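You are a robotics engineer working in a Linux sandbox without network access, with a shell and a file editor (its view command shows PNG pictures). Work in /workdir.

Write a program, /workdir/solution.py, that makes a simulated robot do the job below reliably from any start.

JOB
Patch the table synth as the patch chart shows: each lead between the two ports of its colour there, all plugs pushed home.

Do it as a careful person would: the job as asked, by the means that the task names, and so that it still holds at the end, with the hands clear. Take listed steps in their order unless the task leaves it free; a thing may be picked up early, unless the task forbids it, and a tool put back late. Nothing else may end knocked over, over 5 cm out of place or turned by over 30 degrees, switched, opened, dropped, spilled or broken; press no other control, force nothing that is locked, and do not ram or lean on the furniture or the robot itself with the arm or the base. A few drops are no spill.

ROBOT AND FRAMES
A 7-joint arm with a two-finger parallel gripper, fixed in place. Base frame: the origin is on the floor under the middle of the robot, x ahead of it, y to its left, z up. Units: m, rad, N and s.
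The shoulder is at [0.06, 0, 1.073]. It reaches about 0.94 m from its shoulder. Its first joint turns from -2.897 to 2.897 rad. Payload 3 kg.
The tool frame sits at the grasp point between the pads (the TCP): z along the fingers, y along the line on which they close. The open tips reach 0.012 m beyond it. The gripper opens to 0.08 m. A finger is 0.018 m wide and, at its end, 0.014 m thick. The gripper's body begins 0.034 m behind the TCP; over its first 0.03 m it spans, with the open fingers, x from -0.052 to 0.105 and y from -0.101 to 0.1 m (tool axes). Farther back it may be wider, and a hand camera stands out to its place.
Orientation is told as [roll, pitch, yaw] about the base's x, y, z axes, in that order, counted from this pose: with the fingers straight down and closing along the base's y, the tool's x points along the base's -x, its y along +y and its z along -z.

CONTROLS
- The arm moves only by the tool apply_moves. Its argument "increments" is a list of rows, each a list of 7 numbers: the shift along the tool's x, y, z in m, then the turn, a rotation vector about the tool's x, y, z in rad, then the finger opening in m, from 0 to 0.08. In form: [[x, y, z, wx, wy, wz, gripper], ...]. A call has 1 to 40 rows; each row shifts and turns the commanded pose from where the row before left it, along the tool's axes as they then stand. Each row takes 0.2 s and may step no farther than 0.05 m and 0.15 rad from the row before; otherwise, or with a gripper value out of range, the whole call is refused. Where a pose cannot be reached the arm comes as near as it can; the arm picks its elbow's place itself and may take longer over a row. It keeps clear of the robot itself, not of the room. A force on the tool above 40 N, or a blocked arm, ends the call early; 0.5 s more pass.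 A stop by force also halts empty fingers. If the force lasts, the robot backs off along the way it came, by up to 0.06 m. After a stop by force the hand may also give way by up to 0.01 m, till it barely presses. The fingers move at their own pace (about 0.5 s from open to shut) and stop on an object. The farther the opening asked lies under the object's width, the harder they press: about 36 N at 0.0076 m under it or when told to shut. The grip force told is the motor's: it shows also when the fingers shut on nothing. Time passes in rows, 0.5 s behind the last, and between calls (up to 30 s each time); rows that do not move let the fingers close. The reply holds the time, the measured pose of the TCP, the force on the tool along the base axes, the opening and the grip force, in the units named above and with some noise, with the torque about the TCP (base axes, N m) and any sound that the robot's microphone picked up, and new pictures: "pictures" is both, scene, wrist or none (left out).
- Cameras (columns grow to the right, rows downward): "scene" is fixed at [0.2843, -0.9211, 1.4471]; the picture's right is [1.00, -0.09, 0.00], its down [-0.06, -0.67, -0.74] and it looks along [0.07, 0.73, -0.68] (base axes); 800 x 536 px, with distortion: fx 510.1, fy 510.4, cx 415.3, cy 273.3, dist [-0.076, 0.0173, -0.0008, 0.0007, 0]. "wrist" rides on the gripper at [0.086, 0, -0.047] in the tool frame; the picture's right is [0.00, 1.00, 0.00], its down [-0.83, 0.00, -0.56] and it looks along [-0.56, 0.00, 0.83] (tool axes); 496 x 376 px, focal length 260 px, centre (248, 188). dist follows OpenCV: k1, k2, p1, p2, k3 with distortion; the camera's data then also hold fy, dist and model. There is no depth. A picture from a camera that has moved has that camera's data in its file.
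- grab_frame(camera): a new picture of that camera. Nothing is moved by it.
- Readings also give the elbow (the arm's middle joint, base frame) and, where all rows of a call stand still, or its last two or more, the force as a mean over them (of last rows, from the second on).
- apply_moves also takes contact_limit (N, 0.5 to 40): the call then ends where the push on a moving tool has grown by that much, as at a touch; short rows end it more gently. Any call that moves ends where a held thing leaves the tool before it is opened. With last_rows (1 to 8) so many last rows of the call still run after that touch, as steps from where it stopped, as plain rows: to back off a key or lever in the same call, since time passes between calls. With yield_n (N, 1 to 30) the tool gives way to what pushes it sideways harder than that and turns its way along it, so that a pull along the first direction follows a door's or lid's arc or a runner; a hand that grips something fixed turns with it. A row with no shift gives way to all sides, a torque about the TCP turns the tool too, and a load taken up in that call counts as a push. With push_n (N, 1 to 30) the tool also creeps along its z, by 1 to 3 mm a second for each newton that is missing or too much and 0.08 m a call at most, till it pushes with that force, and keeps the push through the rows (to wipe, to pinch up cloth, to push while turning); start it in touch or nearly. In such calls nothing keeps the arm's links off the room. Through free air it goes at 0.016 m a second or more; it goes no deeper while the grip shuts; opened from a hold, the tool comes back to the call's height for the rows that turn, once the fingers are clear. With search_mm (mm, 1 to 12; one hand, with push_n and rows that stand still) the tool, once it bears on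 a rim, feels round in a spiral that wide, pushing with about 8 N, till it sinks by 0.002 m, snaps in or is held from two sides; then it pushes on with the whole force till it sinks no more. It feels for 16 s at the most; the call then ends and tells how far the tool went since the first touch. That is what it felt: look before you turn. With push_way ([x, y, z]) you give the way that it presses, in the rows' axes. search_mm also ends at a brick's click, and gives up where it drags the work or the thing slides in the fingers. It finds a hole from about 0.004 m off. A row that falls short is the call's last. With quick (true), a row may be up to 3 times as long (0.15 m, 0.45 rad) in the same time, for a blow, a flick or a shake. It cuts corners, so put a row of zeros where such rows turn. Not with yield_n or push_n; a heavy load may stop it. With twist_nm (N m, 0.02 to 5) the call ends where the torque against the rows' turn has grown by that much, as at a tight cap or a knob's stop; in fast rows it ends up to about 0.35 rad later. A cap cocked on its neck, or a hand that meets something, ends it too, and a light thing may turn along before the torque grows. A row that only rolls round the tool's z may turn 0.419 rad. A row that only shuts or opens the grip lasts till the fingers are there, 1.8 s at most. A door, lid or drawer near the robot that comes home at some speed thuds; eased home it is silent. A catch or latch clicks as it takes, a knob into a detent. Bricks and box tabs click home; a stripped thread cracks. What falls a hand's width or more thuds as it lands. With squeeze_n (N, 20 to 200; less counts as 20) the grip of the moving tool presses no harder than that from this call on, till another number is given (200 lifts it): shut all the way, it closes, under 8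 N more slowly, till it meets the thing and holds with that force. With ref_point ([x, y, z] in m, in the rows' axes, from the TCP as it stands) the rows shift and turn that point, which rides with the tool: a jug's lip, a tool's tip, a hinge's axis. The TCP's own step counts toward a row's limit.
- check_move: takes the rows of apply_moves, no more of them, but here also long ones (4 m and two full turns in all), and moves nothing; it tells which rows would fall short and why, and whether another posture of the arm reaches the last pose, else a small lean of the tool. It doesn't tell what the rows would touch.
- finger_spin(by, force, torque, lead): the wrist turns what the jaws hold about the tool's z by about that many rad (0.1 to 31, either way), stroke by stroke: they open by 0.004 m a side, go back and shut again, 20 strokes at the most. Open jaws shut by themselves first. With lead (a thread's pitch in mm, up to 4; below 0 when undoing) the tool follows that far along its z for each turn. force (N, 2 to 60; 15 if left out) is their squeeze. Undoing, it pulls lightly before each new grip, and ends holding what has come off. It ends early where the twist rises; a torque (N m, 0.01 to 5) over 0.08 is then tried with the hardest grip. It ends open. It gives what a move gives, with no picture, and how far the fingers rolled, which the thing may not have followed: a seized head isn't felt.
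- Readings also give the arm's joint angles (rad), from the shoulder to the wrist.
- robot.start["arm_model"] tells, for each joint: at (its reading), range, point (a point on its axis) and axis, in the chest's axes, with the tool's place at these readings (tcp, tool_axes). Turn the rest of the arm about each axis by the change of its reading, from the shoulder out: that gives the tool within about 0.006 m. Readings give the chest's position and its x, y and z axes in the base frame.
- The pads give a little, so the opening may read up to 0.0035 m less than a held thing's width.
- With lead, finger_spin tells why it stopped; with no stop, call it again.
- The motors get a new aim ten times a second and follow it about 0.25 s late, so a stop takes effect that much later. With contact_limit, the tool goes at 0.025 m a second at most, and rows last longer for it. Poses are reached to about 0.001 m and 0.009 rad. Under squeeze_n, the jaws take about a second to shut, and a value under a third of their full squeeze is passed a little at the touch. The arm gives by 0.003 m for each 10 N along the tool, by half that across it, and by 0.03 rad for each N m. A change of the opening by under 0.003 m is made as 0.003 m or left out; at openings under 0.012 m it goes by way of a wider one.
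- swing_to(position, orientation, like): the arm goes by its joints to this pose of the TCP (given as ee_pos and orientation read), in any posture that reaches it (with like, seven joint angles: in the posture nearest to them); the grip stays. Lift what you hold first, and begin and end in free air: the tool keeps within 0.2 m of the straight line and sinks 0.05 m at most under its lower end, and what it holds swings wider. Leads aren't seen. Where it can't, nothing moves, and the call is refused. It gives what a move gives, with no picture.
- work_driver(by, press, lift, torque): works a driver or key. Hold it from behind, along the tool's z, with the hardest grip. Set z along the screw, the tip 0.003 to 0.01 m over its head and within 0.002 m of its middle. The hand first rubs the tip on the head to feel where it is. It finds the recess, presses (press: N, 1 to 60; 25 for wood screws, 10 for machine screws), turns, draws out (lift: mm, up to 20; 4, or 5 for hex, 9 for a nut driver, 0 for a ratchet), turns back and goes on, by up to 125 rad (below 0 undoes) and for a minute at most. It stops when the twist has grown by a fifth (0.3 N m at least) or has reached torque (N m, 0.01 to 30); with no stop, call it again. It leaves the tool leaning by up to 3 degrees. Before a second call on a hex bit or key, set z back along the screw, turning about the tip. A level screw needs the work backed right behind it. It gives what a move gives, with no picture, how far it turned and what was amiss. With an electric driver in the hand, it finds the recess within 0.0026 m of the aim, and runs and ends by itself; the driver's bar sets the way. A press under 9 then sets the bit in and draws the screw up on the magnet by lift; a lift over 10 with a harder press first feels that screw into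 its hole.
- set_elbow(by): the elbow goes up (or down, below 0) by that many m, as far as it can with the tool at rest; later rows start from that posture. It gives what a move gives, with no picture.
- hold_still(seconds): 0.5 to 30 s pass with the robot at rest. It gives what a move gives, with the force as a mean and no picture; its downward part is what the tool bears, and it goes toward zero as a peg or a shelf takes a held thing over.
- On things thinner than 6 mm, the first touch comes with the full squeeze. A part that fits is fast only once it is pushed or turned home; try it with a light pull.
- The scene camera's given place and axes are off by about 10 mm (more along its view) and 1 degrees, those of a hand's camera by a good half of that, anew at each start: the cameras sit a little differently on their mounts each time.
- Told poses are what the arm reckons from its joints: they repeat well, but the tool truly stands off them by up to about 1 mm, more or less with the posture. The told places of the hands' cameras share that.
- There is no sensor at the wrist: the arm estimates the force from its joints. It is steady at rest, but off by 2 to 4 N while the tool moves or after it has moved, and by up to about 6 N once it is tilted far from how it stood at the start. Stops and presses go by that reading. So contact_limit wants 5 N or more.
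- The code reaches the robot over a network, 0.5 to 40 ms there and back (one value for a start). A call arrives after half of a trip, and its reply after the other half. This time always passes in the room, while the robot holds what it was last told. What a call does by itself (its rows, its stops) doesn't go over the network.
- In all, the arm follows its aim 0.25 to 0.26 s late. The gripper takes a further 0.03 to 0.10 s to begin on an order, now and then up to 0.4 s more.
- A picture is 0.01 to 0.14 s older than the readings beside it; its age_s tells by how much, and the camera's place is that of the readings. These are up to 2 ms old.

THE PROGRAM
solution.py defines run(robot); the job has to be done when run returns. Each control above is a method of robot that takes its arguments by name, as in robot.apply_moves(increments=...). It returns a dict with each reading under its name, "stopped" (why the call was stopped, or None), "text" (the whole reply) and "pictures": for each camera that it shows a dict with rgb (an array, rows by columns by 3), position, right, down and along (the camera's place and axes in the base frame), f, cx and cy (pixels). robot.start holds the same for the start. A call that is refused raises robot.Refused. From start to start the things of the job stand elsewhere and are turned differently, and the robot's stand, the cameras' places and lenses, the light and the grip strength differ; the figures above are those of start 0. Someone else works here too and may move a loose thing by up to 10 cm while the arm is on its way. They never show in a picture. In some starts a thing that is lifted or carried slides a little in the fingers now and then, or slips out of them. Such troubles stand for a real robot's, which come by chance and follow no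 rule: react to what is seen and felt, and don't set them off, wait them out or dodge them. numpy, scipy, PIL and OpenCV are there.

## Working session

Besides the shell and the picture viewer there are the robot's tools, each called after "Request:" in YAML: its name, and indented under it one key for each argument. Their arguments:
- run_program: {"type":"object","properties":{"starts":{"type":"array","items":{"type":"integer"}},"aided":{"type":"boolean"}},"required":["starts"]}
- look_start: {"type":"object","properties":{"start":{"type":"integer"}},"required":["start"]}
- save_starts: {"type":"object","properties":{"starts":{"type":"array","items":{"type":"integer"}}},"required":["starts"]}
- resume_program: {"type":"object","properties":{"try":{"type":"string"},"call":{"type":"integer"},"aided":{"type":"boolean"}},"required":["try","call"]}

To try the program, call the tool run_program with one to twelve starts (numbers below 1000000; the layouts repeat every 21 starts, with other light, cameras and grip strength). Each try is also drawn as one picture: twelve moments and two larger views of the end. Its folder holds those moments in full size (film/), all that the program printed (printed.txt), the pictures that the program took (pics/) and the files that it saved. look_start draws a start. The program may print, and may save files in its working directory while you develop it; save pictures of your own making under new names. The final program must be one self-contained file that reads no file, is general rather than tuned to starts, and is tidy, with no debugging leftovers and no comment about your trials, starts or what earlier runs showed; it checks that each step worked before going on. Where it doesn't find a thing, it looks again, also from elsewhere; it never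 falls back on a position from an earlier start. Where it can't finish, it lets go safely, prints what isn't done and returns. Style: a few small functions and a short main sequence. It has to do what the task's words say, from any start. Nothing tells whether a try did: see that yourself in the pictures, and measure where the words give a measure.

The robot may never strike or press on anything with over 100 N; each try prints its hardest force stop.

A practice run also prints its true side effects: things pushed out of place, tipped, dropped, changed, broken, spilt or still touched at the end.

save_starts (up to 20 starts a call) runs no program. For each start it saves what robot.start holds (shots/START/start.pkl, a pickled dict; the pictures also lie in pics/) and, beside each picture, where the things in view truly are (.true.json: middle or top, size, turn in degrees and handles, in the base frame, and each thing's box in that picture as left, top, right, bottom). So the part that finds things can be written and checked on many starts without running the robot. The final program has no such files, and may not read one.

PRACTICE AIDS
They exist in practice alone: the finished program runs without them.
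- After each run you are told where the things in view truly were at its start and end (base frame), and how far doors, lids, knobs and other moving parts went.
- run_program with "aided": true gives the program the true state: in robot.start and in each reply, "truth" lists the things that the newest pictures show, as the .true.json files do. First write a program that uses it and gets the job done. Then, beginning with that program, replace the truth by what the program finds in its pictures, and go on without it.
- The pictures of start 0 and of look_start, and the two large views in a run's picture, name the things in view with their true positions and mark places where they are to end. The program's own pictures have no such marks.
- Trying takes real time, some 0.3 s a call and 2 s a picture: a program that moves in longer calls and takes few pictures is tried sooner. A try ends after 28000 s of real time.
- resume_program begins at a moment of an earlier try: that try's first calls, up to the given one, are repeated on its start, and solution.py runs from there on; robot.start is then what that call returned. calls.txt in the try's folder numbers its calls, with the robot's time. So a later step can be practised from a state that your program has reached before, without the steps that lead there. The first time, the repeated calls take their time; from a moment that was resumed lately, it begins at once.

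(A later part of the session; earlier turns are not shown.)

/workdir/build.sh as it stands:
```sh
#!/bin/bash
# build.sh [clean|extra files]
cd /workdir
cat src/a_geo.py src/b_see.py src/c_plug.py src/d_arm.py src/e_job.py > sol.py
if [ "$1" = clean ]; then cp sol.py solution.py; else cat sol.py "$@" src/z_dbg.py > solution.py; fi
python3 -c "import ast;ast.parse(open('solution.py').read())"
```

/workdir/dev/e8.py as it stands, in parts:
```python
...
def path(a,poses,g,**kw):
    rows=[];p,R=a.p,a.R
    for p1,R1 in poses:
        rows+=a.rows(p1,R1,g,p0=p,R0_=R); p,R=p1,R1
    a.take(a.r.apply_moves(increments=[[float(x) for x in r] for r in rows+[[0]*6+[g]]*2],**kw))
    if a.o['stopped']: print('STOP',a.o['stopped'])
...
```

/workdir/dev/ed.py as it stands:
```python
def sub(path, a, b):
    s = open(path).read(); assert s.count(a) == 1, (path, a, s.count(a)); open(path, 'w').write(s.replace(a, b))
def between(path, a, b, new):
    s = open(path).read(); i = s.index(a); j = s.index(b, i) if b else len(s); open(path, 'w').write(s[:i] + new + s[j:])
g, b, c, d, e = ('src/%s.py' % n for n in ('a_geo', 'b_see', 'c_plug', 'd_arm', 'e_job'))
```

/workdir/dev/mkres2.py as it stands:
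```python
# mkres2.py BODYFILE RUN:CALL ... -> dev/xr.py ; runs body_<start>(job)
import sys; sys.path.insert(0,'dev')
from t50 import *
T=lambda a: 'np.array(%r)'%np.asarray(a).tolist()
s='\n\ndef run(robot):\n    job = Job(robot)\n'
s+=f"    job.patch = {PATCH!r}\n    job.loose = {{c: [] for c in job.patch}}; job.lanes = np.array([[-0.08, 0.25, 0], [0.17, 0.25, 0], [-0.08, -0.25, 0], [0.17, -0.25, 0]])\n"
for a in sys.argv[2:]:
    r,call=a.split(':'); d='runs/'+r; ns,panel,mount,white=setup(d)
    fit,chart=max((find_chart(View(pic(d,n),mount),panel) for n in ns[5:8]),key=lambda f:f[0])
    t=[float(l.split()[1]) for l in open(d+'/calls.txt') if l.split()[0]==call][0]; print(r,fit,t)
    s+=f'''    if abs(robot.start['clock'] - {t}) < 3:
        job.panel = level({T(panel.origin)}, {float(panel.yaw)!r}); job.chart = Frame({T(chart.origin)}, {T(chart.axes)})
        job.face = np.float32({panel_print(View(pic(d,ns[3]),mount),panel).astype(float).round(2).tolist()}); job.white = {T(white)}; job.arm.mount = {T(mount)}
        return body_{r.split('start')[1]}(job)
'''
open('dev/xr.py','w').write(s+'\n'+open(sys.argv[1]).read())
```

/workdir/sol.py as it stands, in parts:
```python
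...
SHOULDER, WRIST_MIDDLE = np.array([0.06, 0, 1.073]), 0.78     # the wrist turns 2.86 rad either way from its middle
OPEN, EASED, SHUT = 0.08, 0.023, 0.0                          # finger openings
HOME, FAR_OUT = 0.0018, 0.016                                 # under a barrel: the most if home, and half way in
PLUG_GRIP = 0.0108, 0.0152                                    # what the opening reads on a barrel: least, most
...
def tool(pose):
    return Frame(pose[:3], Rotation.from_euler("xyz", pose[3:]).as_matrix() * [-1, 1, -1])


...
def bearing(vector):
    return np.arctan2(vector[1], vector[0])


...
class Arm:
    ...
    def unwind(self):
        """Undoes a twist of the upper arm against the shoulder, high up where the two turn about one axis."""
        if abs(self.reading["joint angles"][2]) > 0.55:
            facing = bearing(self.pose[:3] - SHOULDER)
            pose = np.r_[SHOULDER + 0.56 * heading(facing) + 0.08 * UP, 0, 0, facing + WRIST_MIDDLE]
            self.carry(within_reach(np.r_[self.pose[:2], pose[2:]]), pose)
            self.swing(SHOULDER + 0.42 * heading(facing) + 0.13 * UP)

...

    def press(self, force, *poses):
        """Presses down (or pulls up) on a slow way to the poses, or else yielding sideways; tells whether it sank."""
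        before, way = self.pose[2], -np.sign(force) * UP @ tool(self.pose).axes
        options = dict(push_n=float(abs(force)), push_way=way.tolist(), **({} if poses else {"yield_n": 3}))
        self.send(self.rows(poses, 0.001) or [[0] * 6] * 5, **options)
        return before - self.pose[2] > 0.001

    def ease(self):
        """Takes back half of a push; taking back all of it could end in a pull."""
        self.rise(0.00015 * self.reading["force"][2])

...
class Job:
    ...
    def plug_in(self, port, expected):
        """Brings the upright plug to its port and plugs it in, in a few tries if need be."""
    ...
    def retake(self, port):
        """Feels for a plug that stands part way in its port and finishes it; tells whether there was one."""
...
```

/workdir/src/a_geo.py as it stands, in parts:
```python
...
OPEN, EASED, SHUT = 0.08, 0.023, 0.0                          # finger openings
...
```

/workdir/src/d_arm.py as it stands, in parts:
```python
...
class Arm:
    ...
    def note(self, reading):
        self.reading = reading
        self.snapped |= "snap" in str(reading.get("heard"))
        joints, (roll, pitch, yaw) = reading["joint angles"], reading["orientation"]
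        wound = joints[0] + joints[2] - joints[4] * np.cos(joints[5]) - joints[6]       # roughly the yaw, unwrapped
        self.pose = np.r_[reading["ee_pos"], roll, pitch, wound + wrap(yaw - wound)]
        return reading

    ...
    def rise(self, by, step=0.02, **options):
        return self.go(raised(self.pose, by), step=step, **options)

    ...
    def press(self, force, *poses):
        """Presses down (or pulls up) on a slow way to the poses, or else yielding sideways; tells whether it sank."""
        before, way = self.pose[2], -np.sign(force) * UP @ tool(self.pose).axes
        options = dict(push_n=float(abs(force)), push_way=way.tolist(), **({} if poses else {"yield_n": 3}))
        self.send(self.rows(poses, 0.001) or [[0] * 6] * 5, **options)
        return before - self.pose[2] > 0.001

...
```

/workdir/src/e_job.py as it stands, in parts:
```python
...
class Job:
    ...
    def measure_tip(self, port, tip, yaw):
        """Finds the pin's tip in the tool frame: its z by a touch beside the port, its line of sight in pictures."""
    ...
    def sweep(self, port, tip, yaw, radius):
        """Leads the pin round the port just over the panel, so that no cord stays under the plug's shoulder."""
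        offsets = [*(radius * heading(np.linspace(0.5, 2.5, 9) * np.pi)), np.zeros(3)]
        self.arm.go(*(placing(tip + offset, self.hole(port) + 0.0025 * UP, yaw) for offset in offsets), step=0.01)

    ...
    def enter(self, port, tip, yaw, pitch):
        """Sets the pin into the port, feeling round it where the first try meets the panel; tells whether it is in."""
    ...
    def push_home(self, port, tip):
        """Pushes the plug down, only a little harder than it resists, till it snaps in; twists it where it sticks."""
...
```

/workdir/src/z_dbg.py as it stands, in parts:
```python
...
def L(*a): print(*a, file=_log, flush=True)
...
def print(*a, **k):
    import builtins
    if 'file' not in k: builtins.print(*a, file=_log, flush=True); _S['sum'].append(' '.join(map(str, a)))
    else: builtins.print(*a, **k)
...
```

```bash
cd /workdir; cat > dev/lg.py <<'E'
import sys,re
s=open(sys.argv[1]+'/log.txt').read()
s=re.sub(r'\n   foot (\w\w)\w* \[.*?\] ',r' \1 ',s)
for l in s.split('\n'):
    if 'truth in' in l or re.fullmatch(r'  pic \S+',l): continue
    print(l[:170])
E
python3 dev/lg.py runs/051_start860; echo; python3 dev/lg.py runs/052_start855
```

```text
> push_home [[4, 0], [0.    0.    0.056]] call 0 t 674.6 q [0.37, 0.215, 0.251, 2.616, -0.155, 0.325, -0.492]
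   1 {'push_n': 14.0, 'yield_n': 3} [0.4025, 0.2616, 0.8184] [0.0, -0.003, 1.251] F [-2.4, -0.8, 13.7] 0.0139  None
   2 {'push_n': 14.0} [0.4032, 0.2633, 0.8177] [0.003, 0.084, 1.244] F [-5.0, -4.9, 12.4] 0.0139  None
   3 {'push_n': 14.0, 'yield_n': 3} [0.4027, 0.2629, 0.8177] [0.0, 0.08, 1.244] F [-2.0, -2.0, 14.8] 0.0139  None
   4 {'push_n': 14.0} [0.4017, 0.259, 0.8152] [0.002, -0.087, 1.262] F [1.1, 6.6, 12.6] 0.0139  None
   5 {'push_n': 29.0, 'yield_n': 3} [0.4019, 0.2578, 0.8021] [0.005, -0.087, 1.259] F [-1.8, -0.2, 19.6] 0.0139 snap None
   6 {} [0.4021, 0.2578, 0.8021] [0.012, -0.082, 1.265] F [0.5, 0.0, 14.4] 0.0139  None
> come_free [] call 8 t 687.1 q [0.215, 0.08, 0.421, 2.676, 0.068, 0.342, -0.695]
> track_synth [] call 9 t 694.8 q [0.241, -0.342, 0.394, 2.525, 0.164, 0.935, -0.745]
> check_ports [] call 11 t 698.3 q [0.187, -0.096, 0.59, 2.283, 0.162, 1.333, 0.208]
> check_seats [] call 15 t 703.3 q [0.276, -0.192, 0.653, 2.55, 0.251, 0.946, 0.257]
  pic 004_check_seats pu inf pu 0.5 bl 4.2 wh -0.1 wh 0.1
  pic 005_check_seats pu -0.6 pu 0.4 bl 4.0 wh 0.4 wh -0.1
  pic 006_check_seats pu -0.0 pu 0.1 bl 4.0 wh 0.0 wh -0.7
  pic 007_check_seats pu -0.1 pu 6.8 bl 4.1 wh -0.5 wh inf
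  pic 008_check_seats pu 0.1 pu inf bl 3.7 wh inf wh inf
  pic 009_check_seats pu 0.1 pu -0.8 bl inf wh inf wh -0.6
  pic 010_check_seats pu -0.1 pu 1.0 bl 4.2 wh -0.6 wh 0.2
PROUD {(4, 0): np.float64(0.003726923000382619)} {(0, 1), (4, 2), (5, 0), (4, 1)}
> retake [[4, 0]] call 29 t 721.9 q [0.894, -0.007, -0.188, 2.36, 0.101, 0.918, -2.642]
> push_home [[4, 0], [0.    0.    0.056]] call 39 t 742.4 q [0.787, 0.251, -0.117, 2.608, 0.113, 0.286, 0.609]
   40 {'push_n': 19.9, 'yield_n': 3} [0.4051, 0.2616, 0.8025] [0.002, 0.004, -0.046] F [-3.4, -3.7, 19.0] 0.0129  None
   41 {'push_n': 29.0, 'yield_n': 3} [0.4052, 0.2614, 0.8023] [0.002, -0.002, -0.045] F [-2.3, -3.5, 30.6] 0.0129  None
> twist [[4, 0], 28] call 41 t 745.4 q [0.785, 0.267, -0.115, 2.604, 0.117, 0.272, 0.607]
   42 {'push_n': 28.0} [0.4054, 0.2613, 0.8017] [0.002, 0.0, -0.043] F [-1.5, -3.8, 27.6] 0.0126  None
   43 {'push_n': 29.0, 'yield_n': 3} [0.4054, 0.2613, 0.8017] [0.003, 0.0, -0.042] F [-1.5, -1.4, 29.7] 0.0126  None
> twist [[4, 0], 28] call 43 t 751.4 q [0.768, 0.269, -0.099, 2.602, 0.106, 0.272, 0.609]
   44 {'push_n': 28.0} [0.4055, 0.2613, 0.8017] [0.002, 0.0, -0.047] F [-2.5, -2.3, 29.9] 0.0126  None
   45 {'push_n': 29.0, 'yield_n': 3} [0.4054, 0.2613, 0.8017] [0.002, -0.002, -0.044] F [-1.0, -0.2, 29.1] 0.0126  None
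> twist [[4, 0], 28] call 45 t 757.6 q [0.756, 0.267, -0.091, 2.604, 0.093, 0.271, 0.621]
   46 {'push_n': 28.0} [0.4054, 0.2613, 0.8017] [0.002, -0.002, -0.047] F [-1.5, -0.5, 28.3] 0.0126  None
   47 {} [0.4053, 0.2613, 0.8018] [0.0, -0.002, -0.049] F [1.2, 1.8, 15.6] 0.0126  None
> pull_out [[4, 0], [0.    0.    0.056]] call 47 t 763.1 q [0.747, 0.267, -0.084, 2.604, 0.077, 0.271, 0.641]
> twist [[4, 0], -9] call 47 t 763.1 q [0.747, 0.267, -0.084, 2.604, 0.077, 0.271, 0.641]
   48 {'push_n': 9.0} [0.4037, 0.26, 0.8103] [-0.002, 0.003, -0.04] F [4.8, 3.9, -8.8] 0.0129  None
> twist [[4, 0], -9] call 48 t 767.8 q [0.724, 0.234, -0.066, 2.615, 0.056, 0.298, 0.646]
   49 {'push_n': 9.0} [0.4031, 0.2596, 0.8334] [-0.004, 0.007, -0.042] F [-0.4, -1.2, -1.8] 0.0129 pop None
< pull_out True cpu 0.0
> measure_tip [[4, 0], [0.    0.    0.056], -0.0420] call 49 t 772.5 q [0.714, 0.161, -0.061, 2.623, 0.031, 0.365, 0.665]
   53 {'contact_limit': 6} [0.4035, 0.2726, 0.8318] [0.0, -0.005, -0.042] F [-1.6, -1.4, 6.6] 0.0129  stopped in row 6: the force on the tool changed by as much as was as
< find_pin [1.1034, 0.0004, 0.0625] cpu 0.0
< measure_tip [0.0029 0.0003 0.0574] cpu 0.6
> enter [[4, 0], [0.0029 0.0003 0.0574], -0.0420, -0.0513] call 58 t 789.0 q [0.665, 0.162, -0.019, 2.616, 0.016, 0.368, 0.674]
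   60 {'contact_limit': 6} [0.4035, 0.2605, 0.8308] [0.004, -0.054, -0.043] F [-0.9, 0.4, 2.5] 0.0129  stopped in row 4: the force on the tool changed by as much as was a
   61 {'push_n': 10.0, 'yield_n': 3} [0.403, 0.2606, 0.8299] [0.004, -0.052, -0.044] F [-2.8, -1.8, 7.7] 0.0129  None
   64 {'contact_limit': 6} [0.4051, 0.2605, 0.8313] [-0.005, -0.049, -0.044] F [-0.7, 0.4, 0.6] 0.0129  stopped in row 4: the force on the tool changed by as much as was 
   65 {'push_n': 10.0, 'yield_n': 3} [0.4053, 0.2607, 0.8314] [-0.005, -0.049, -0.044] F [-1.9, -1.8, 8.8] 0.0129  None
   70 {'contact_limit': 6} [0.4013, 0.2605, 0.8218] [0.004, -0.056, -0.044] F [1.5, 0.6, -0.3] 0.0129  stopped in row 7: the force on the tool changed by as much as was a
< enter True cpu 0.1
> push_home [[4, 0], [0.0029 0.0003 0.0574]] call 70 t 803.1 q [0.7, 0.192, -0.051, 2.653, -0.093, 0.255, 0.784]
   71 {'push_n': 14.0, 'yield_n': 3} [0.4014, 0.2607, 0.8216] [0.0, -0.054, -0.045] F [1.4, -0.2, 13.0] 0.0129  None
   72 {'push_n': 14.0} [0.4048, 0.2608, 0.8134] [0.002, 0.023, -0.042] F [4.3, -1.8, 6.9] 0.0129  None
   73 {'push_n': 25.9, 'yield_n': 3} [0.4048, 0.2603, 0.8014] [0.002, 0.026, -0.042] F [0.1, -0.8, 1.0] 0.0129 snap stopped in row 5: the force on the tool passed its lim
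> come_free [] call 76 t 811.3 q [0.614, 0.082, 0.031, 2.615, 0.035, 0.466, 0.654]
< retake True cpu 1.3
> track_synth [] call 77 t 818.8 q [0.597, -0.293, 0.047, 2.506, 0.016, 0.93, 0.674]
> check_ports [] call 79 t 822.0 q [0.717, -0.087, 0.063, 2.292, 0.126, 1.321, 0.25]
> check_seats [] call 83 t 827.0 q [0.773, -0.157, 0.154, 2.555, 0.14, 0.927, 0.353]
  pic 019_check_seats pu inf pu 0.3 bl 0.4 wh 11.0 wh -0.2
  pic 020_check_seats pu -0.5 pu 0.3 bl 0.3 wh 0.1 wh -0.2
  pic 021_check_seats pu 0.1 pu -0.0 bl 0.1 wh 0.0 wh -0.6
  pic 022_check_seats pu -0.0 pu 0.4 bl 0.1 wh -0.6 wh inf
  pic 023_check_seats pu 0.2 pu inf bl -0.3 wh inf wh inf
  pic 024_check_seats pu 0.0 pu -0.6 bl inf wh inf wh -0.6
  pic 025_check_seats pu 0.0 pu 1.4 bl -0.2 wh 12.4 wh 0.2
PROUD {} {(0, 1), (4, 0), (4, 2), (5, 0), (4, 1)}


> measure_tip [[1, 2], [-0.0059  0.      0.06  ], 0.7820] call 0 t 592.5 q [-0.059, -0.571, -0.138, 3.019, -0.12, 0.695, -0.864]
  reach 2 swing_to [-0.585, -0.63, 0.532, 3.004, 0.464, 0.75, -1.271] ]
   5 {'contact_limit': 6} [0.3512, -0.0489, 0.836] [0.004, 0.004, 0.782] F [2.9, -1.4, 2.4] 0.013  stopped in row 5: the force on the tool changed by as much as was asked
< find_pin [1.0622, -0.0001, 0.0655] cpu 0.0
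< measure_tip [-0.0048 -0.0001  0.0626] cpu 0.6
> enter [[1, 2], [-0.0048 -0.0001  0.0626], 0.7820, -0.0170] call 10 t 608.1 q [-1.101, -0.34, 1.251, 3.005, 0.932, 0.408, -1.541]
   13 {'contact_limit': 6} [0.3416, -0.0409, 0.8203] [-0.002, -0.023, 0.782] F [0.7, -0.9, -0.5] 0.013  stopped in row 8: the force on the tool changed by as much as was 
< enter True cpu 0.0
> push_home [[1, 2], [-0.0048 -0.0001  0.0626]] call 13 t 612.1 q [-1.244, -0.169, 1.361, 3.012, 0.897, 0.23, -1.548]
   14 {'push_n': 19.0, 'yield_n': 3} [0.3418, -0.0417, 0.8141] [-0.002, -0.025, 0.782] F [-0.3, -1.4, 13.4] 0.013  None
   15 {'push_n': 29.0, 'yield_n': 3} [0.3413, -0.0417, 0.8078] [-0.003, -0.026, 0.782] F [2.4, -1.5, 7.2] 0.013  None
   16 {'push_n': 26.2, 'yield_n': 3} [0.3411, -0.0418, 0.8029] [-0.003, -0.035, 0.785] F [-1.3, 0.6, 31.7] 0.0132 snap None
   17 {} [0.3406, -0.0417, 0.8044] [-0.002, -0.021, 0.782] F [5.7, -2.0, -6.6] 0.013  None
> come_free [] call 19 t 622.9 q [-1.11, -0.719, 1.306, 2.993, 1.185, 0.778, -1.709]
> track_synth [] call 20 t 630.2 q [-0.977, -1.154, 0.785, 2.857, 0.723, 1.358, -1.555]
> check_ports [] call 22 t 634.1 q [-1.695, -0.897, 1.234, 2.428, 0.602, 1.555, -0.744]
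> check_seats [] call 26 t 639.2 q [-1.398, -0.998, 1.206, 2.726, 0.862, 1.337, -0.74]
  pic 007_check_seats re -0.1 re inf or inf bl 0.2 bl 0.2
  pic 008_check_seats re -0.6 re -0.4 or inf bl -0.2 bl inf
  pic 009_check_seats re 0.2 re 0.3 or inf bl -0.6 bl inf
  pic 010_check_seats re 0.6 re 0.8 or 1.7 bl 0.0 bl -0.1
  pic 011_check_seats re 0.6 re 0.6 or 1.7 bl -0.4 bl -0.2
  pic 012_check_seats re 0.4 re 0.4 or 1.7 bl inf bl -0.3
  pic 013_check_seats re -0.0 re -0.0 or 1.7 bl -0.1 bl -0.4
PROUD {} {(1, 2), (4, 0), (2, 1), (0, 0), (1, 0)}
  reach 42 swing_to [-0.367, -0.442, -0.014, 2.182, -0.003, 1.401, -0.778] ]
> retake [[1, 2]] call 42 t 667.9 q [-0.367, -0.442, -0.014, 2.182, -0.003, 1.401, -0.778]
   50 {'contact_limit': 8} [0.3476, -0.0367, 0.8035] [0.004, -0.002, -1.504] F [1.6, 0.9, 5.8] 0.0304  None
> push_home [[1, 2], [0.    0.    0.056]] call 51 t 684.2 q [-2.182, -0.063, 2.224, 3.018, 0.546, 0.098, 1.004]
   52 {'push_n': 23.4, 'yield_n': 3} [0.3464, -0.0364, 0.8017] [0.004, -0.004, -1.504] F [3.4, 0.6, 3.0] 0.0132  stopped in row 2: the force on the tool passed its limit 
> twist [[1, 2], 28] call 52 t 685.3 q [-2.238, -0.077, 2.302, 3.012, 0.618, 0.093, 0.955]
   53 {'push_n': 28.0} [0.3464, -0.0364, 0.8017] [0.002, -0.007, -1.455] F [1.5, 1.5, 1.3] 0.0132  stopped in row 2: the force on the tool passed its limit at 75 N (the r
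   54 {'push_n': 20.3, 'yield_n': 3} [0.3464, -0.0364, 0.8017] [0.002, -0.007, -1.455] F [0.9, 1.7, 3.9] 0.0132  stopped in row 2: the force on the tool passed its limit 
> twist [[1, 2], 28] call 54 t 687.5 q [-2.241, -0.075, 2.302, 3.014, 0.593, 0.089, 0.925]
   55 {'push_n': 28.0} [0.3465, -0.0365, 0.8017] [0.002, -0.011, -1.417] F [1.7, 1.7, 4.9] 0.0132  stopped in row 2: the force on the tool passed its limit at 84 N (the r
   56 {'push_n': 23.9, 'yield_n': 3} [0.3464, -0.0365, 0.8017] [0.002, -0.009, -1.417] F [1.7, 1.0, 2.7] 0.0132  stopped in row 2: the force on the tool passed its limit 
> twist [[1, 2], 28] call 56 t 689.7 q [-2.244, -0.075, 2.302, 3.016, 0.579, 0.086, 0.899]
   57 {'push_n': 28.0} [0.3464, -0.0364, 0.8017] [0.002, -0.011, -1.377] F [0.1, -0.9, 4.7] 0.0132  stopped in row 2: the force on the tool passed its limit at 75 N (the 
> pull_out [[1, 2], [0.    0.    0.056]] call 58 t 691.7 q [-2.126, -0.054, 2.145, 3.03, 0.442, 0.087, 0.955]
> twist [[1, 2], -9] call 58 t 691.7 q [-2.126, -0.054, 2.145, 3.03, 0.442, 0.087, 0.955]
   59 {'push_n': 9.0} [0.3457, -0.0364, 0.8217] [0.004, -0.007, -1.372] F [2.9, 2.5, -0.3] 0.013 pop None
> twist [[1, 2], -9] call 59 t 695.6 q [-1.143, -0.15, 1.243, 3.023, 0.703, 0.211, 0.777]
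   60 {'push_n': 9.0} [0.3453, -0.0356, 0.8799] [0.005, -0.01, -1.372] F [-1.2, -0.1, -0.1] 0.013  None
< pull_out True cpu 0.0
> measure_tip [[1, 2], [0.    0.    0.056], -1.3720] call 60 t 700.2 q [-0.81, -0.531, 0.944, 3.03, 0.805, 0.592, 0.724]
   64 {'contact_limit': 6} [0.3586, -0.034, 0.8313] [-0.002, 0.003, -1.372] F [1.7, 0.3, 2.6] 0.0132  stopped in row 6: the force on the tool changed by as much as was as
< find_pin [0.7327, 0.0004, 0.0600] cpu 0.0
< measure_tip [0.0004 0.0004 0.0579] cpu 0.6
> enter [[1, 2], [0.0004 0.0004 0.0579], -1.3720, -0.0071] call 69 t 715.6 q [-1.094, -0.274, 1.23, 3.005, 0.848, 0.346, 0.679]
   73 {'contact_limit': 6} [0.3465, -0.0367, 0.821] [0.0, -0.009, -1.365] F [2.2, 1.3, 1.6] 0.0132  stopped in row 7: the force on the tool changed by as much as was aske
< enter True cpu 0.0
> push_home [[1, 2], [0.0004 0.0004 0.0579]] call 73 t 720.2 q [-1.222, -0.166, 1.337, 3.014, 0.747, 0.225, 0.742]
   74 {'push_n': 14.0, 'yield_n': 3} [0.3469, -0.0369, 0.8124] [-0.003, -0.009, -1.363] F [-0.5, 2.8, 8.7] 0.0132  None
   75 {'push_n': 27.7, 'yield_n': 3} [0.3463, -0.0369, 0.8017] [0.01, -0.007, -1.372] F [-1.4, 1.3, 11.3] 0.0132 snap stopped in row 5: the force on the tool passed its l
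   76 {'push_n': 23.3, 'yield_n': 3} [0.3464, -0.0369, 0.8017] [0.009, -0.007, -1.372] F [-3.1, 3.7, 12.8] 0.0132  stopped in row 2: the force on the tool passed its limi
   77 {} [0.346, -0.0369, 0.8032] [0.01, -0.011, -1.372] F [1.8, 0.3, -6.2] 0.0132  None
> come_free [] call 79 t 730.4 q [-1.168, -0.906, 1.428, 2.965, 1.3, 0.932, 0.419]
< retake True cpu 1.2
PROUD {} {(1, 2), (4, 0), (2, 1), (0, 0), (1, 0)}
```

```bash
cd /workdir && cat > dev/t65.py <<'E'
import re,glob,numpy as np
rows=[];st=[]
for f in sorted(glob.glob('runs/03[3-6]_*/log.txt')+glob.glob('runs/043_*/log.txt')):
    last=None
    for l in open(f):
        m=re.match(r"\s+(\d+) (\{.*?\}) (\[.*?\]) (\[.*?\]) F (\[.*?\]) \S+ (\S*) (.*)",l)
        if not m: continue
        n,o,p,_,F,h,s=m.groups(); n=int(n);p=eval(p);F=eval(F); r=np.hypot(p[0]-0.06,p[1])
        if 'push_n' in o and 'passed its' in s: st.append(r)
        if last and n==last[0]+1 and o=='{}' and 'push_n' in last[1]:
            rows.append((r,last[3],F[2],(p[2]-last[2])*1000,last[4]))
        last=(n,o,p[2],F[2],'passed' in s)
a=np.array(rows)
for lo,hi in ((0.27,0.295),(0.295,0.315),(0.315,0.335),(0.335,0.36),(0.36,0.4),(0.4,0.45),(0.45,0.5),(0.5,0.6)):
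    b=a[(a[:,0]>=lo)&(a[:,0]<hi)&(a[:,4]==0)]
    print(lo,len(b),'stops',sum(lo<=x<hi for x in st),len(b) and ('ratio',np.percentile(b[:,2]/b[:,1],[0,10,50,90]).round(2),'dz',np.percentile(b[:,3],[50,90,100]).round(1)))
print(a[(a[:,3]>0.5)].round(3)); print(a[a[:,4]==1].round(2)[:30])
E
python3 dev/t65.py; grep -l "83 N" runs/037*/* 2>/dev/null | head
cat > dev/body.txt <<'E'
def chatty(job, look=False):
    arm = job.arm; note = arm.note
    def n2(r):
        o = note(r); L('      q', r['joint angles'], arm.pose[2], r['force'], r.get('mean force'), str(r['stopped'])[50:75])
        return o
    arm.note = n2
def body_855(job):
    arm = job.arm; arm.opening = SHUT
    job.seated = {(0, 0), (1, 0), (2, 1), (4, 0)}
    sw = arm.swing; arm.swing = lambda p, l=0: sw(p, l and 1.4)
    port, yaw = (1, 2), arm.pose[5]
    tip = job.measure_tip(port, np.array([-0.0059, 0, 0.06]), yaw); chatty(job)
    job.sweep(port, tip, yaw, 0.011); job.enter(port, tip, yaw, -0.02); job.push_home(port, tip)
    for k in range(4):
        if arm.reading['force'][2] < 24: arm.rise(-0.001)
    for k in range(8):
        if arm.reading['force'][2] > 6: arm.rise(0.001)
    arm.press(20)
E
python3 dev/mkres2.py dev/body.txt 044_start855:233 && ./build.sh dev/xr.py
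```

```text
0.27 1 stops 0 ('ratio', array([0.58, 0.58, 0.58, 0.58]), 'dz', array([0., 0., 0.]))
0.295 2 stops 1 ('ratio', array([-0.72, -0.69, -0.57, -0.45]), 'dz', array([1.1, 1.7, 1.9]))
0.315 4 stops 1 ('ratio', array([0.35, 0.38, 0.51, 0.68]), 'dz', array([-0. ,  0.1,  0.1]))
0.335 16 stops 1 ('ratio', array([0.25, 0.35, 0.59, 0.68]), 'dz', array([0. , 0. , 0.1]))
0.36 49 stops 5 ('ratio', array([0.31, 0.46, 0.59, 0.7 ]), 'dz', array([0. , 0. , 0.1]))
0.4 89 stops 5 ('ratio', array([0.47, 0.54, 0.62, 0.72]), 'dz', array([0. , 0. , 0.1]))
0.45 93 stops 6 ('ratio', array([0.48, 0.58, 0.66, 0.72]), 'dz', array([0. , 0. , 0.4]))
0.5 58 stops 2 ('ratio', array([0.57, 0.61, 0.68, 0.78]), 'dz', array([0., 0., 0.]))
[[  0.295  25.1   -18.      1.9     0.   ]]
[]
044_start855 0.7842538544287283 592.5
```

Request:
resume_program:
  try: "044_start855"
  call: 233

```text
start 855: the program ran to its end; ended at 624 s after 24 calls; force stops 0; side effects: synth orange lead b is still touched; synth orange lead is still touched; synth blue lead is still touched; picture: runs/053_start855/film.png
truly, at the start (base frame, m): red lead middle [0.47, 0.236, 0.733]; red plug middle [0.464, 0.114, 0.737], turned 21.0 degrees; red plug middle [0.499, 0.117, 0.737], turned 19.0 degrees; yellow lead middle [0.316, -0.537, 0.733]; yellow plug middle [0.327, -0.415, 0.737], turned 159.0 degrees; yellow plug middle [0.361, -0.423, 0.737], turned 36.0 degrees; orange lead middle [0.31, 0.24, 0.733]; orange plug middle [0.303, 0.118, 0.737], turned 174.0 degrees; orange plug middle [0.339, 0.121, 0.737], turned 150.0 degrees; purple lead middle [0.483, -0.482, 0.734]; purple plug middle [0.518, -0.365, 0.737], turned 155.0 degrees; purple plug middle [0.552, -0.38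, 0.737], turned 155.0 degrees; blue lead middle [0.555, 0.234, 0.733]; blue plug middle [0.537, 0.112, 0.737], turned 12.0 degrees; blue plug middle [0.573, 0.112, 0.737], turned 170.0 degrees; green lead middle [0.405, 0.234, 0.733]
truly, at the end (base frame, m): red lead middle [0.395, 0.005, 0.804]; red plug middle [0.441, -0.055, 0.781], turned -89.0 degrees; yellow lead middle [0.316, -0.537, 0.733]; yellow plug middle [0.327, -0.415, 0.737], turned 159.0 degrees; yellow plug middle [0.361, -0.423, 0.737], turned 36.0 degrees; orange plug middle [0.501, 0.165, 0.737], turned 172.0 degrees; orange plug middle [0.346, -0.037, 0.781], turned -129.0 degrees; purple lead middle [0.483, -0.482, 0.734]; purple plug middle [0.518, -0.365, 0.737], turned 155.0 degrees; purple plug middle [0.552, -0.38, 0.737], turned 155.0 degrees; blue lead middle [0.447, -0.132, 0.81]; blue plug middle [0.413, -0.196, 0.781], turned -93.0 degrees; blue plug middle [0.384, -0.093, 0.781], turned -135.0 degrees; green lead middle [0.405, 0.234, 0.733]; green plug middle [0.387, 0.112, 0.737], turned 9.0 degrees; white lead middle [0.433, -0.488, 0.734]
```

```bash
cd /workdir; python3 dev/lg.py runs/053_start855 | grep -v '^   [0-9]* {}'
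```

```text
> measure_tip [[1, 2], [-0.0059  0.      0.06  ], 0.7820] call 0 t 592.5 q [-0.059, -0.571, -0.138, 3.019, -0.12, 0.695, -0.864]
  reach 2 swing_to [-0.949, -0.848, 0.972, 2.965, 0.867, 0.949, -1.557] ]
   5 {'contact_limit': 6} [0.3511, -0.0486, 0.8362] [0.003, 0.002, 0.783] F [-0.1, 2.0, 2.4] 0.0132  stopped in row 6: the force on the tool changed by as much as was ask
< find_pin [0.9181, 0.0004, 0.0645] cpu 0.0
< measure_tip [-0.0058  0.0004  0.0628] cpu 0.6
      q [-1.154, -0.398, 1.328, 2.993, 1.025, 0.456, -1.602] 0.8387 [2.9, 0.8, 1.6] None 
> enter [[1, 2], [-0.0058  0.0004  0.0628], 0.7820, -0.0200] call 10 t 608.6 q [-1.154, -0.398, 1.328, 2.993, 1.025, 0.456, -1.602]
      q [-1.11, -0.414, 1.285, 3.002, 1.052, 0.469, -1.627] 0.8424 [-0.7, 2.2, -0.6] None 
      q [-1.121, -0.414, 1.295, 3.004, 1.063, 0.469, -1.637] 0.8415 [1.6, 2.0, -0.2] None 
      q [-1.115, -0.412, 1.278, 3.0, 1.065, 0.478, -1.648] 0.8425 [4.0, 2.7, 1.2] None 
   14 {'contact_limit': 6} [0.3422, -0.0414, 0.824] [0.007, -0.024, 0.78] F [0.8, 0.0, 1.5] 0.013  stopped in row 7: the force on the tool changed by as much as was asked
      q [-1.269, -0.258, 1.415, 2.993, 1.025, 0.323, -1.635] 0.824 [0.8, 0.0, 1.5] None  as much as was asked; th
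< enter True cpu 0.0
> push_home [[1, 2], [-0.0058  0.0004  0.0628]] call 14 t 613.3 q [-1.269, -0.258, 1.415, 2.993, 1.025, 0.323, -1.635]
   15 {'push_n': 14.0, 'yield_n': 3} [0.3421, -0.0418, 0.8185] [0.003, -0.026, 0.78] F [-1.5, 1.1, 7.8] 0.0132  None
      q [-1.354, -0.195, 1.485, 2.995, 0.988, 0.257, -1.621] 0.8185 [-1.5, 1.1, 7.8] [-0.32, 0.21, 7.76] 
   16 {'push_n': 26.8, 'yield_n': 3} [0.3416, -0.0413, 0.8069] [0.002, -0.026, 0.78] F [1.6, 1.0, 7.4] 0.013  None
      q [-1.805, -0.086, 1.895, 3.007, 0.853, 0.133, -1.536] 0.8069 [1.6, 1.0, 7.4] [-1.17, 0.0, 11.5] 
   17 {'push_n': 26.4, 'yield_n': 3} [0.3416, -0.0414, 0.8024] [-0.002, -0.033, 0.784] F [0.9, 0.5, 25.1] 0.013 snap None
      q [-2.021, -0.117, 2.149, 2.978, 1.031, 0.138, -1.679] 0.8024 [0.9, 0.5, 25.1] [-0.34, 0.87, 22.35] 
      q [-1.988, -0.112, 2.108, 2.986, 0.979, 0.134, -1.635] 0.8029 [4.0, -0.9, 0.3] None 
      q [-1.995, -0.117, 2.117, 2.985, 0.99, 0.138, -1.642] 0.8025 [1.8, -1.8, 10.2] None 
      q [-2.012, -0.117, 2.136, 2.981, 1.009, 0.138, -1.662] 0.8024 [-0.9, -1.5, 24.8] None 
      q [-2.004, -0.117, 2.128, 2.983, 0.998, 0.138, -1.651] 0.8024 [0.4, -1.9, 14.7] None 
      q [-1.991, -0.115, 2.112, 2.985, 0.981, 0.136, -1.634] 0.8026 [2.9, -1.2, 3.1] None 
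   23 {'push_n': 20.0, 'yield_n': 3} [0.3415, -0.0414, 0.8012] [-0.01, -0.042, 0.789] F [2.6, 2.4, 32.0] 0.0132  None
      q [-2.087, -0.126, 2.231, 2.967, 1.124, 0.129, -1.758] 0.8012 [2.6, 2.4, 32.0] [0.32, 1.05, 23.46] 
```

```bash
cd /workdir && python3 - <<'E'
import sys; sys.path.insert(0,'dev')
from ed import *
sub(d,'''    def press(self, force, *poses):
        """Presses down (or pulls up) on a slow way to the poses, or else yielding sideways; tells whether it sank."""
''','''    def softness(self):
        """How freely the arm gives upward, from 0 to 1; it is stiff where the shoulder is turned away from the tool."""
        return np.cos(self.reading["joint angles"][0] - bearing(self.pose[:3] - SHOULDER)) ** 2

    def press(self, force, *poses):
        """Presses down (or pulls up) on a slow way to the poses, or else yielding sideways; tells whether it sank."""
        force = min(force, max(self.reading["force"][2], 0) + 11 + 20 * self.softness())      # a stiff arm overshoots
''')
sub(d,'self.rise(0.00015 * self.reading["force"][2])','self.rise((0.00003 + 0.00011 * self.softness()) * self.reading["force"][2])')
sub(g,"HOME, FAR_OUT = 0.0018,","HOME, FAR_OUT = 0.0015,")
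E
cat > dev/body.txt <<'E'
def chatty(job, look=False):
    arm = job.arm; note = arm.note
    def n2(r):
        o = note(r)
        if 'passed' in str(r['stopped']): L('      q', r['joint angles'], str(r['stopped'])[50:75])
        return o
    arm.note = n2
def body_855(job):
    arm = job.arm; arm.opening = SHUT; chatty(job)
    job.seated = {(0, 0), (1, 0), (2, 1), (4, 0)}
    job.plug_in((1, 2), np.array([-0.0059, 0, 0.06]))
    job.seated.discard((1, 2)); job.proud[1, 2] = 0.002; arm.unwind(); job.retake((1, 2)); L('PROUD', job.proud, job.seated)
E
python3 dev/mkres2.py dev/body.txt 044_start855:233 && ./build.sh dev/xr.py; awk 'length>120' sol.py
```

```text
044_start855 0.7842538544287283 592.5
```

Request:
resume_program:
  try: "044_start855"
  call: 233

```text
start 855: the program ran to its end; ended at 709 s after 63 calls; force stops 8, the hardest at 84 N; side effects: none; picture: runs/054_start855/film.png
truly, at the start (base frame, m): red lead middle [0.47, 0.236, 0.733]; red plug middle [0.464, 0.114, 0.737], turned 21.0 degrees; red plug middle [0.499, 0.117, 0.737], turned 19.0 degrees; yellow lead middle [0.316, -0.537, 0.733]; yellow plug middle [0.327, -0.415, 0.737], turned 159.0 degrees; yellow plug middle [0.361, -0.423, 0.737], turned 36.0 degrees; orange lead middle [0.31, 0.24, 0.733]; orange plug middle [0.303, 0.118, 0.737], turned 174.0 degrees; orange plug middle [0.339, 0.121, 0.737], turned 150.0 degrees; purple lead middle [0.483, -0.482, 0.734]; purple plug middle [0.518, -0.365, 0.737], turned 155.0 degrees; purple plug middle [0.552, -0.38, 0.737], turned 155.0 degrees; blue lead middle [0.555, 0.234, 0.733]; blue plug middle [0.537, 0.112, 0.737], turned 12.0 degrees; blue plug middle [0.573, 0.112, 0.737], turned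 170.0 degrees; green lead middle [0.405, 0.234, 0.733]
truly, at the end (base frame, m): red lead middle [0.395, 0.006, 0.806]; red plug middle [0.441, -0.055, 0.781], turned -88.0 degrees; red plug middle [0.45, -0.008, 0.781], turned -56.0 degrees; yellow lead middle [0.316, -0.537, 0.733]; yellow plug middle [0.327, -0.415, 0.737], turned 159.0 degrees; yellow plug middle [0.361, -0.423, 0.737], turned 36.0 degrees; orange lead middle [0.441, 0.037, 0.799]; orange plug middle [0.487, 0.189, 0.737], turned -14.0 degrees; orange plug middle [0.346, -0.037, 0.781], turned -113.0 degrees; purple lead middle [0.483, -0.482, 0.734]; purple plug middle [0.518, -0.365, 0.737], turned 155.0 degrees; purple plug middle [0.552, -0.38, 0.737], turned 155.0 degrees; blue lead middle [0.449, -0.131, 0.814]; blue plug middle [0.413, -0.196, 0.781], turned -93.0 degrees; blue plug middle [0.384, -0.093, 0.781], turned -136.0 degrees; green lead middle [0.405, 0.234, 0.733]
```

```bash
cd /workdir; python3 dev/lg.py runs/054_start855 | cut -c1-150
```

```text
> measure_tip [[1, 2], [-0.0059  0.      0.06  ], 0.7820] call 0 t 592.5 q [-0.059, -0.571, -0.138, 3.019, -0.12, 0.695, -0.864]
  reach 2 swing_to [-0.585, -0.63, 0.532, 3.004, 0.463, 0.75, -1.271] ]
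   5 {'contact_limit': 6} [0.3512, -0.0493, 0.836] [-0.003, -0.002, 0.782] F [1.2, 0.5, 3.1] 0.013  stopped in row 5: the force on the tool changed by
< find_pin [1.0503, -0.0001, 0.0648] cpu 0.0
< measure_tip [-0.0054 -0.0001  0.0626] cpu 0.6
> enter [[1, 2], [-0.0054 -0.0001  0.0626], 0.7820, -0.0073] call 10 t 607.9 q [-1.11, -0.356, 1.276, 3.005, 0.965, 0.41, -1.557]
   13 {'contact_limit': 6} [0.3434, -0.0404, 0.8261] [0.002, -0.007, 0.78] F [3.0, 2.0, 0.5] 0.013  stopped in row 7: the force on the tool changed by
< enter True cpu 0.0
> push_home [[1, 2], [-0.0054 -0.0001  0.0626]] call 13 t 611.5 q [-1.225, -0.251, 1.367, 3.0, 0.941, 0.314, -1.56]
   14 {'push_n': 14.0, 'yield_n': 3} [0.3417, -0.0405, 0.822] [-0.005, -0.011, 0.778] F [1.8, -1.5, 4.7] 0.0132  None
   15 {'push_n': 14.0, 'yield_n': 3} [0.3414, -0.0409, 0.8165] [-0.004, -0.009, 0.78] F [0.7, -0.9, 9.2] 0.013  None
   16 {'push_n': 22.710105117910484, 'yield_n': 3} [0.3409, -0.0414, 0.8091] [-0.009, -0.016, 0.777] F [1.3, 0.0, 8.5] 0.013  None
   17 {'push_n': 19.711947658043293, 'yield_n': 3} [0.341, -0.0415, 0.8037] [-0.01, -0.028, 0.78] F [0.1, -2.1, 27.1] 0.013 snap None
   18 {} [0.341, -0.0414, 0.8037] [-0.009, -0.019, 0.782] F [1.0, -0.7, 11.9] 0.013  None
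  reach 20 apply_moves [-1.883, -0.045, 1.913, 3.037, 0.583, 0.093, -1.335] out of reach, approached as far as the arm can: row 1 (row 1: joint 4 at i
> come_free [] call 20 t 622.0 q [-1.883, -0.045, 1.913, 3.037, 0.583, 0.093, -1.335]
  reach 24 swing_to [-0.14, -0.442, -0.003, 2.183, -0.007, 1.4, -0.775] ]
> retake [[1, 2]] call 24 t 638.6 q [-0.14, -0.442, -0.003, 2.183, -0.007, 1.4, -0.775]
   32 {'squeeze_n': 200} [0.3465, -0.0361, 0.8039] [-0.002, -0.003, -1.505] F [-0.2, -0.2, 8.9] 0.0128  None
> push_home [[1, 2], [0.    0.    0.056]] call 32 t 655.1 q [-2.086, -0.063, 2.122, 3.021, 0.508, 0.101, 1.037]
   33 {'push_n': 22.78890624706529, 'yield_n': 3} [0.346, -0.0362, 0.8015] [-0.002, -0.007, -1.504] F [-3.8, 0.7, 15.4] 0.0132  stopped in row 3: the 
      q [-2.19, -0.08, 2.255, 3.011, 0.606, 0.098, 0.967]  limit at 63 N (the readi
> twist [[1, 2], 28] call 33 t 656.2 q [-2.19, -0.08, 2.255, 3.011, 0.606, 0.098, 0.967]
   34 {'push_n': 28.0} [0.3462, -0.0365, 0.8015] [-0.002, -0.007, -1.492] F [-3.8, 4.9, 15.7] 0.0132  stopped in row 2: the force on the tool passed i
      q [-2.187, -0.082, 2.251, 3.011, 0.606, 0.098, 0.955]  limit at 64 N (the readi
   35 {'push_n': 29.0, 'yield_n': 3} [0.3462, -0.0365, 0.8015] [-0.002, -0.007, -1.49] F [-3.1, 3.4, 9.7] 0.0132  stopped in row 2: the force on the t
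      q [-2.185, -0.082, 2.25, 3.011, 0.607, 0.099, 0.953]  limit at 55 N (the readi
> twist [[1, 2], 28] call 35 t 657.9 q [-2.185, -0.082, 2.25, 3.011, 0.607, 0.099, 0.953]
   36 {'push_n': 25.085923334969756} [0.3462, -0.0364, 0.8015] [-0.002, -0.009, -1.48] F [-0.9, 2.7, 10.6] 0.0132  stopped in row 2: the force on the 
      q [-2.183, -0.082, 2.248, 3.012, 0.6, 0.098, 0.948]  limit at 49 N (the readi
   37 {'push_n': 25.95854324880535, 'yield_n': 3} [0.3463, -0.0365, 0.8015] [-0.004, -0.007, -1.48] F [-0.8, 2.3, 10.0] 0.0132  stopped in row 2: the 
      q [-2.182, -0.08, 2.244, 3.011, 0.599, 0.101, 0.948]  limit at 52 N (the readi
> twist [[1, 2], 28] call 37 t 659.7 q [-2.182, -0.08, 2.244, 3.011, 0.599, 0.101, 0.948]
   38 {'push_n': 25.337094843136633} [0.3462, -0.0363, 0.8014] [-0.002, -0.01, -1.45] F [0.9, 0.5, 5.7] 0.0132  stopped in row 2: the force on the too
      q [-2.183, -0.08, 2.248, 3.012, 0.592, 0.096, 0.927]  limit at 84 N (the readi
> pull_out [[1, 2], [0.    0.    0.056]] call 39 t 661.4 q [-2.183, -0.08, 2.246, 3.012, 0.59, 0.096, 0.927]
> twist [[1, 2], -9] call 39 t 661.4 q [-2.183, -0.08, 2.246, 3.012, 0.59, 0.096, 0.927]
   40 {'push_n': 9.0} [0.3461, -0.0361, 0.834] [0.0, -0.007, -1.45] F [1.8, -0.2, -1.1] 0.013 pop None
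< pull_out True cpu 0.0
> measure_tip [[1, 2], [0.    0.    0.056], -1.4500] call 40 t 666.1 q [-1.052, -0.262, 1.192, 3.014, 0.82, 0.323, 0.784]
   44 {'contact_limit': 6} [0.3584, -0.0357, 0.8316] [-0.003, -0.002, -1.451] F [2.4, -1.7, 2.1] 0.0132  stopped in row 6: the force on the tool chang
< find_pin [0.6484, 0.0001, 0.0593] cpu 0.0
< measure_tip [-0.0004  0.0001  0.0582] cpu 0.7
> enter [[1, 2], [-0.0004  0.0001  0.0582], -1.4500, 0.0073] call 49 t 683.6 q [-1.086, -0.279, 1.232, 3.007, 0.866, 0.349, 0.747]
   53 {'contact_limit': 6} [0.3465, -0.0374, 0.8189] [-0.002, 0.011, -1.454] F [2.1, 0.8, 0.0] 0.013  stopped in row 7: the force on the tool changed 
< enter True cpu 0.0
> push_home [[1, 2], [-0.0004  0.0001  0.0582]] call 53 t 688.3 q [-1.25, -0.141, 1.34, 3.009, 0.733, 0.222, 0.82]
   54 {'push_n': 14.0, 'yield_n': 3} [0.3466, -0.037, 0.8131] [-0.002, 0.007, -1.454] F [0.1, -1.6, 6.8] 0.0132  None
   55 {'push_n': 19.75742877415209, 'yield_n': 3} [0.3462, -0.037, 0.8076] [0.0, 0.009, -1.452] F [3.4, 1.4, 10.9] 0.0132  None
   56 {'push_n': 21.92261981514232, 'yield_n': 3} [0.3462, -0.037, 0.8076] [0.0, 0.009, -1.452] F [3.6, 1.5, 10.6] 0.0132  None
> twist [[1, 2], 28] call 56 t 692.8 q [-1.733, -0.016, 1.674, 3.042, 0.244, 0.103, 1.15]
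   57 {'push_n': 21.622619815142322} [0.3462, -0.0365, 0.8015] [0.0, 0.007, -1.26] F [-1.6, 2.9, 9.8] 0.0132 snap stopped in row 5: the force on the t
      q [-2.246, -0.073, 2.302, 3.009, 0.616, 0.105, 0.703]  limit at 57 N (the readi
   58 {'push_n': 21.8, 'yield_n': 3} [0.3463, -0.0364, 0.8015] [0.0, 0.005, -1.26] F [-1.9, 3.8, 7.3] 0.0132  stopped in row 2: the force on the tool 
      q [-2.246, -0.073, 2.302, 3.009, 0.616, 0.105, 0.703]  limit at 50 N (the readi
   59 {} [0.3463, -0.0364, 0.8015] [0.0, 0.005, -1.26] F [-1.6, 3.2, 6.4] 0.0132  None
> come_free [] call 61 t 701.1 q [-1.175, -0.841, 1.412, 2.96, 1.264, 0.888, 0.318]
< retake True cpu 1.3
PROUD {} {(1, 2), (4, 0), (2, 1), (0, 0), (1, 0)}
```

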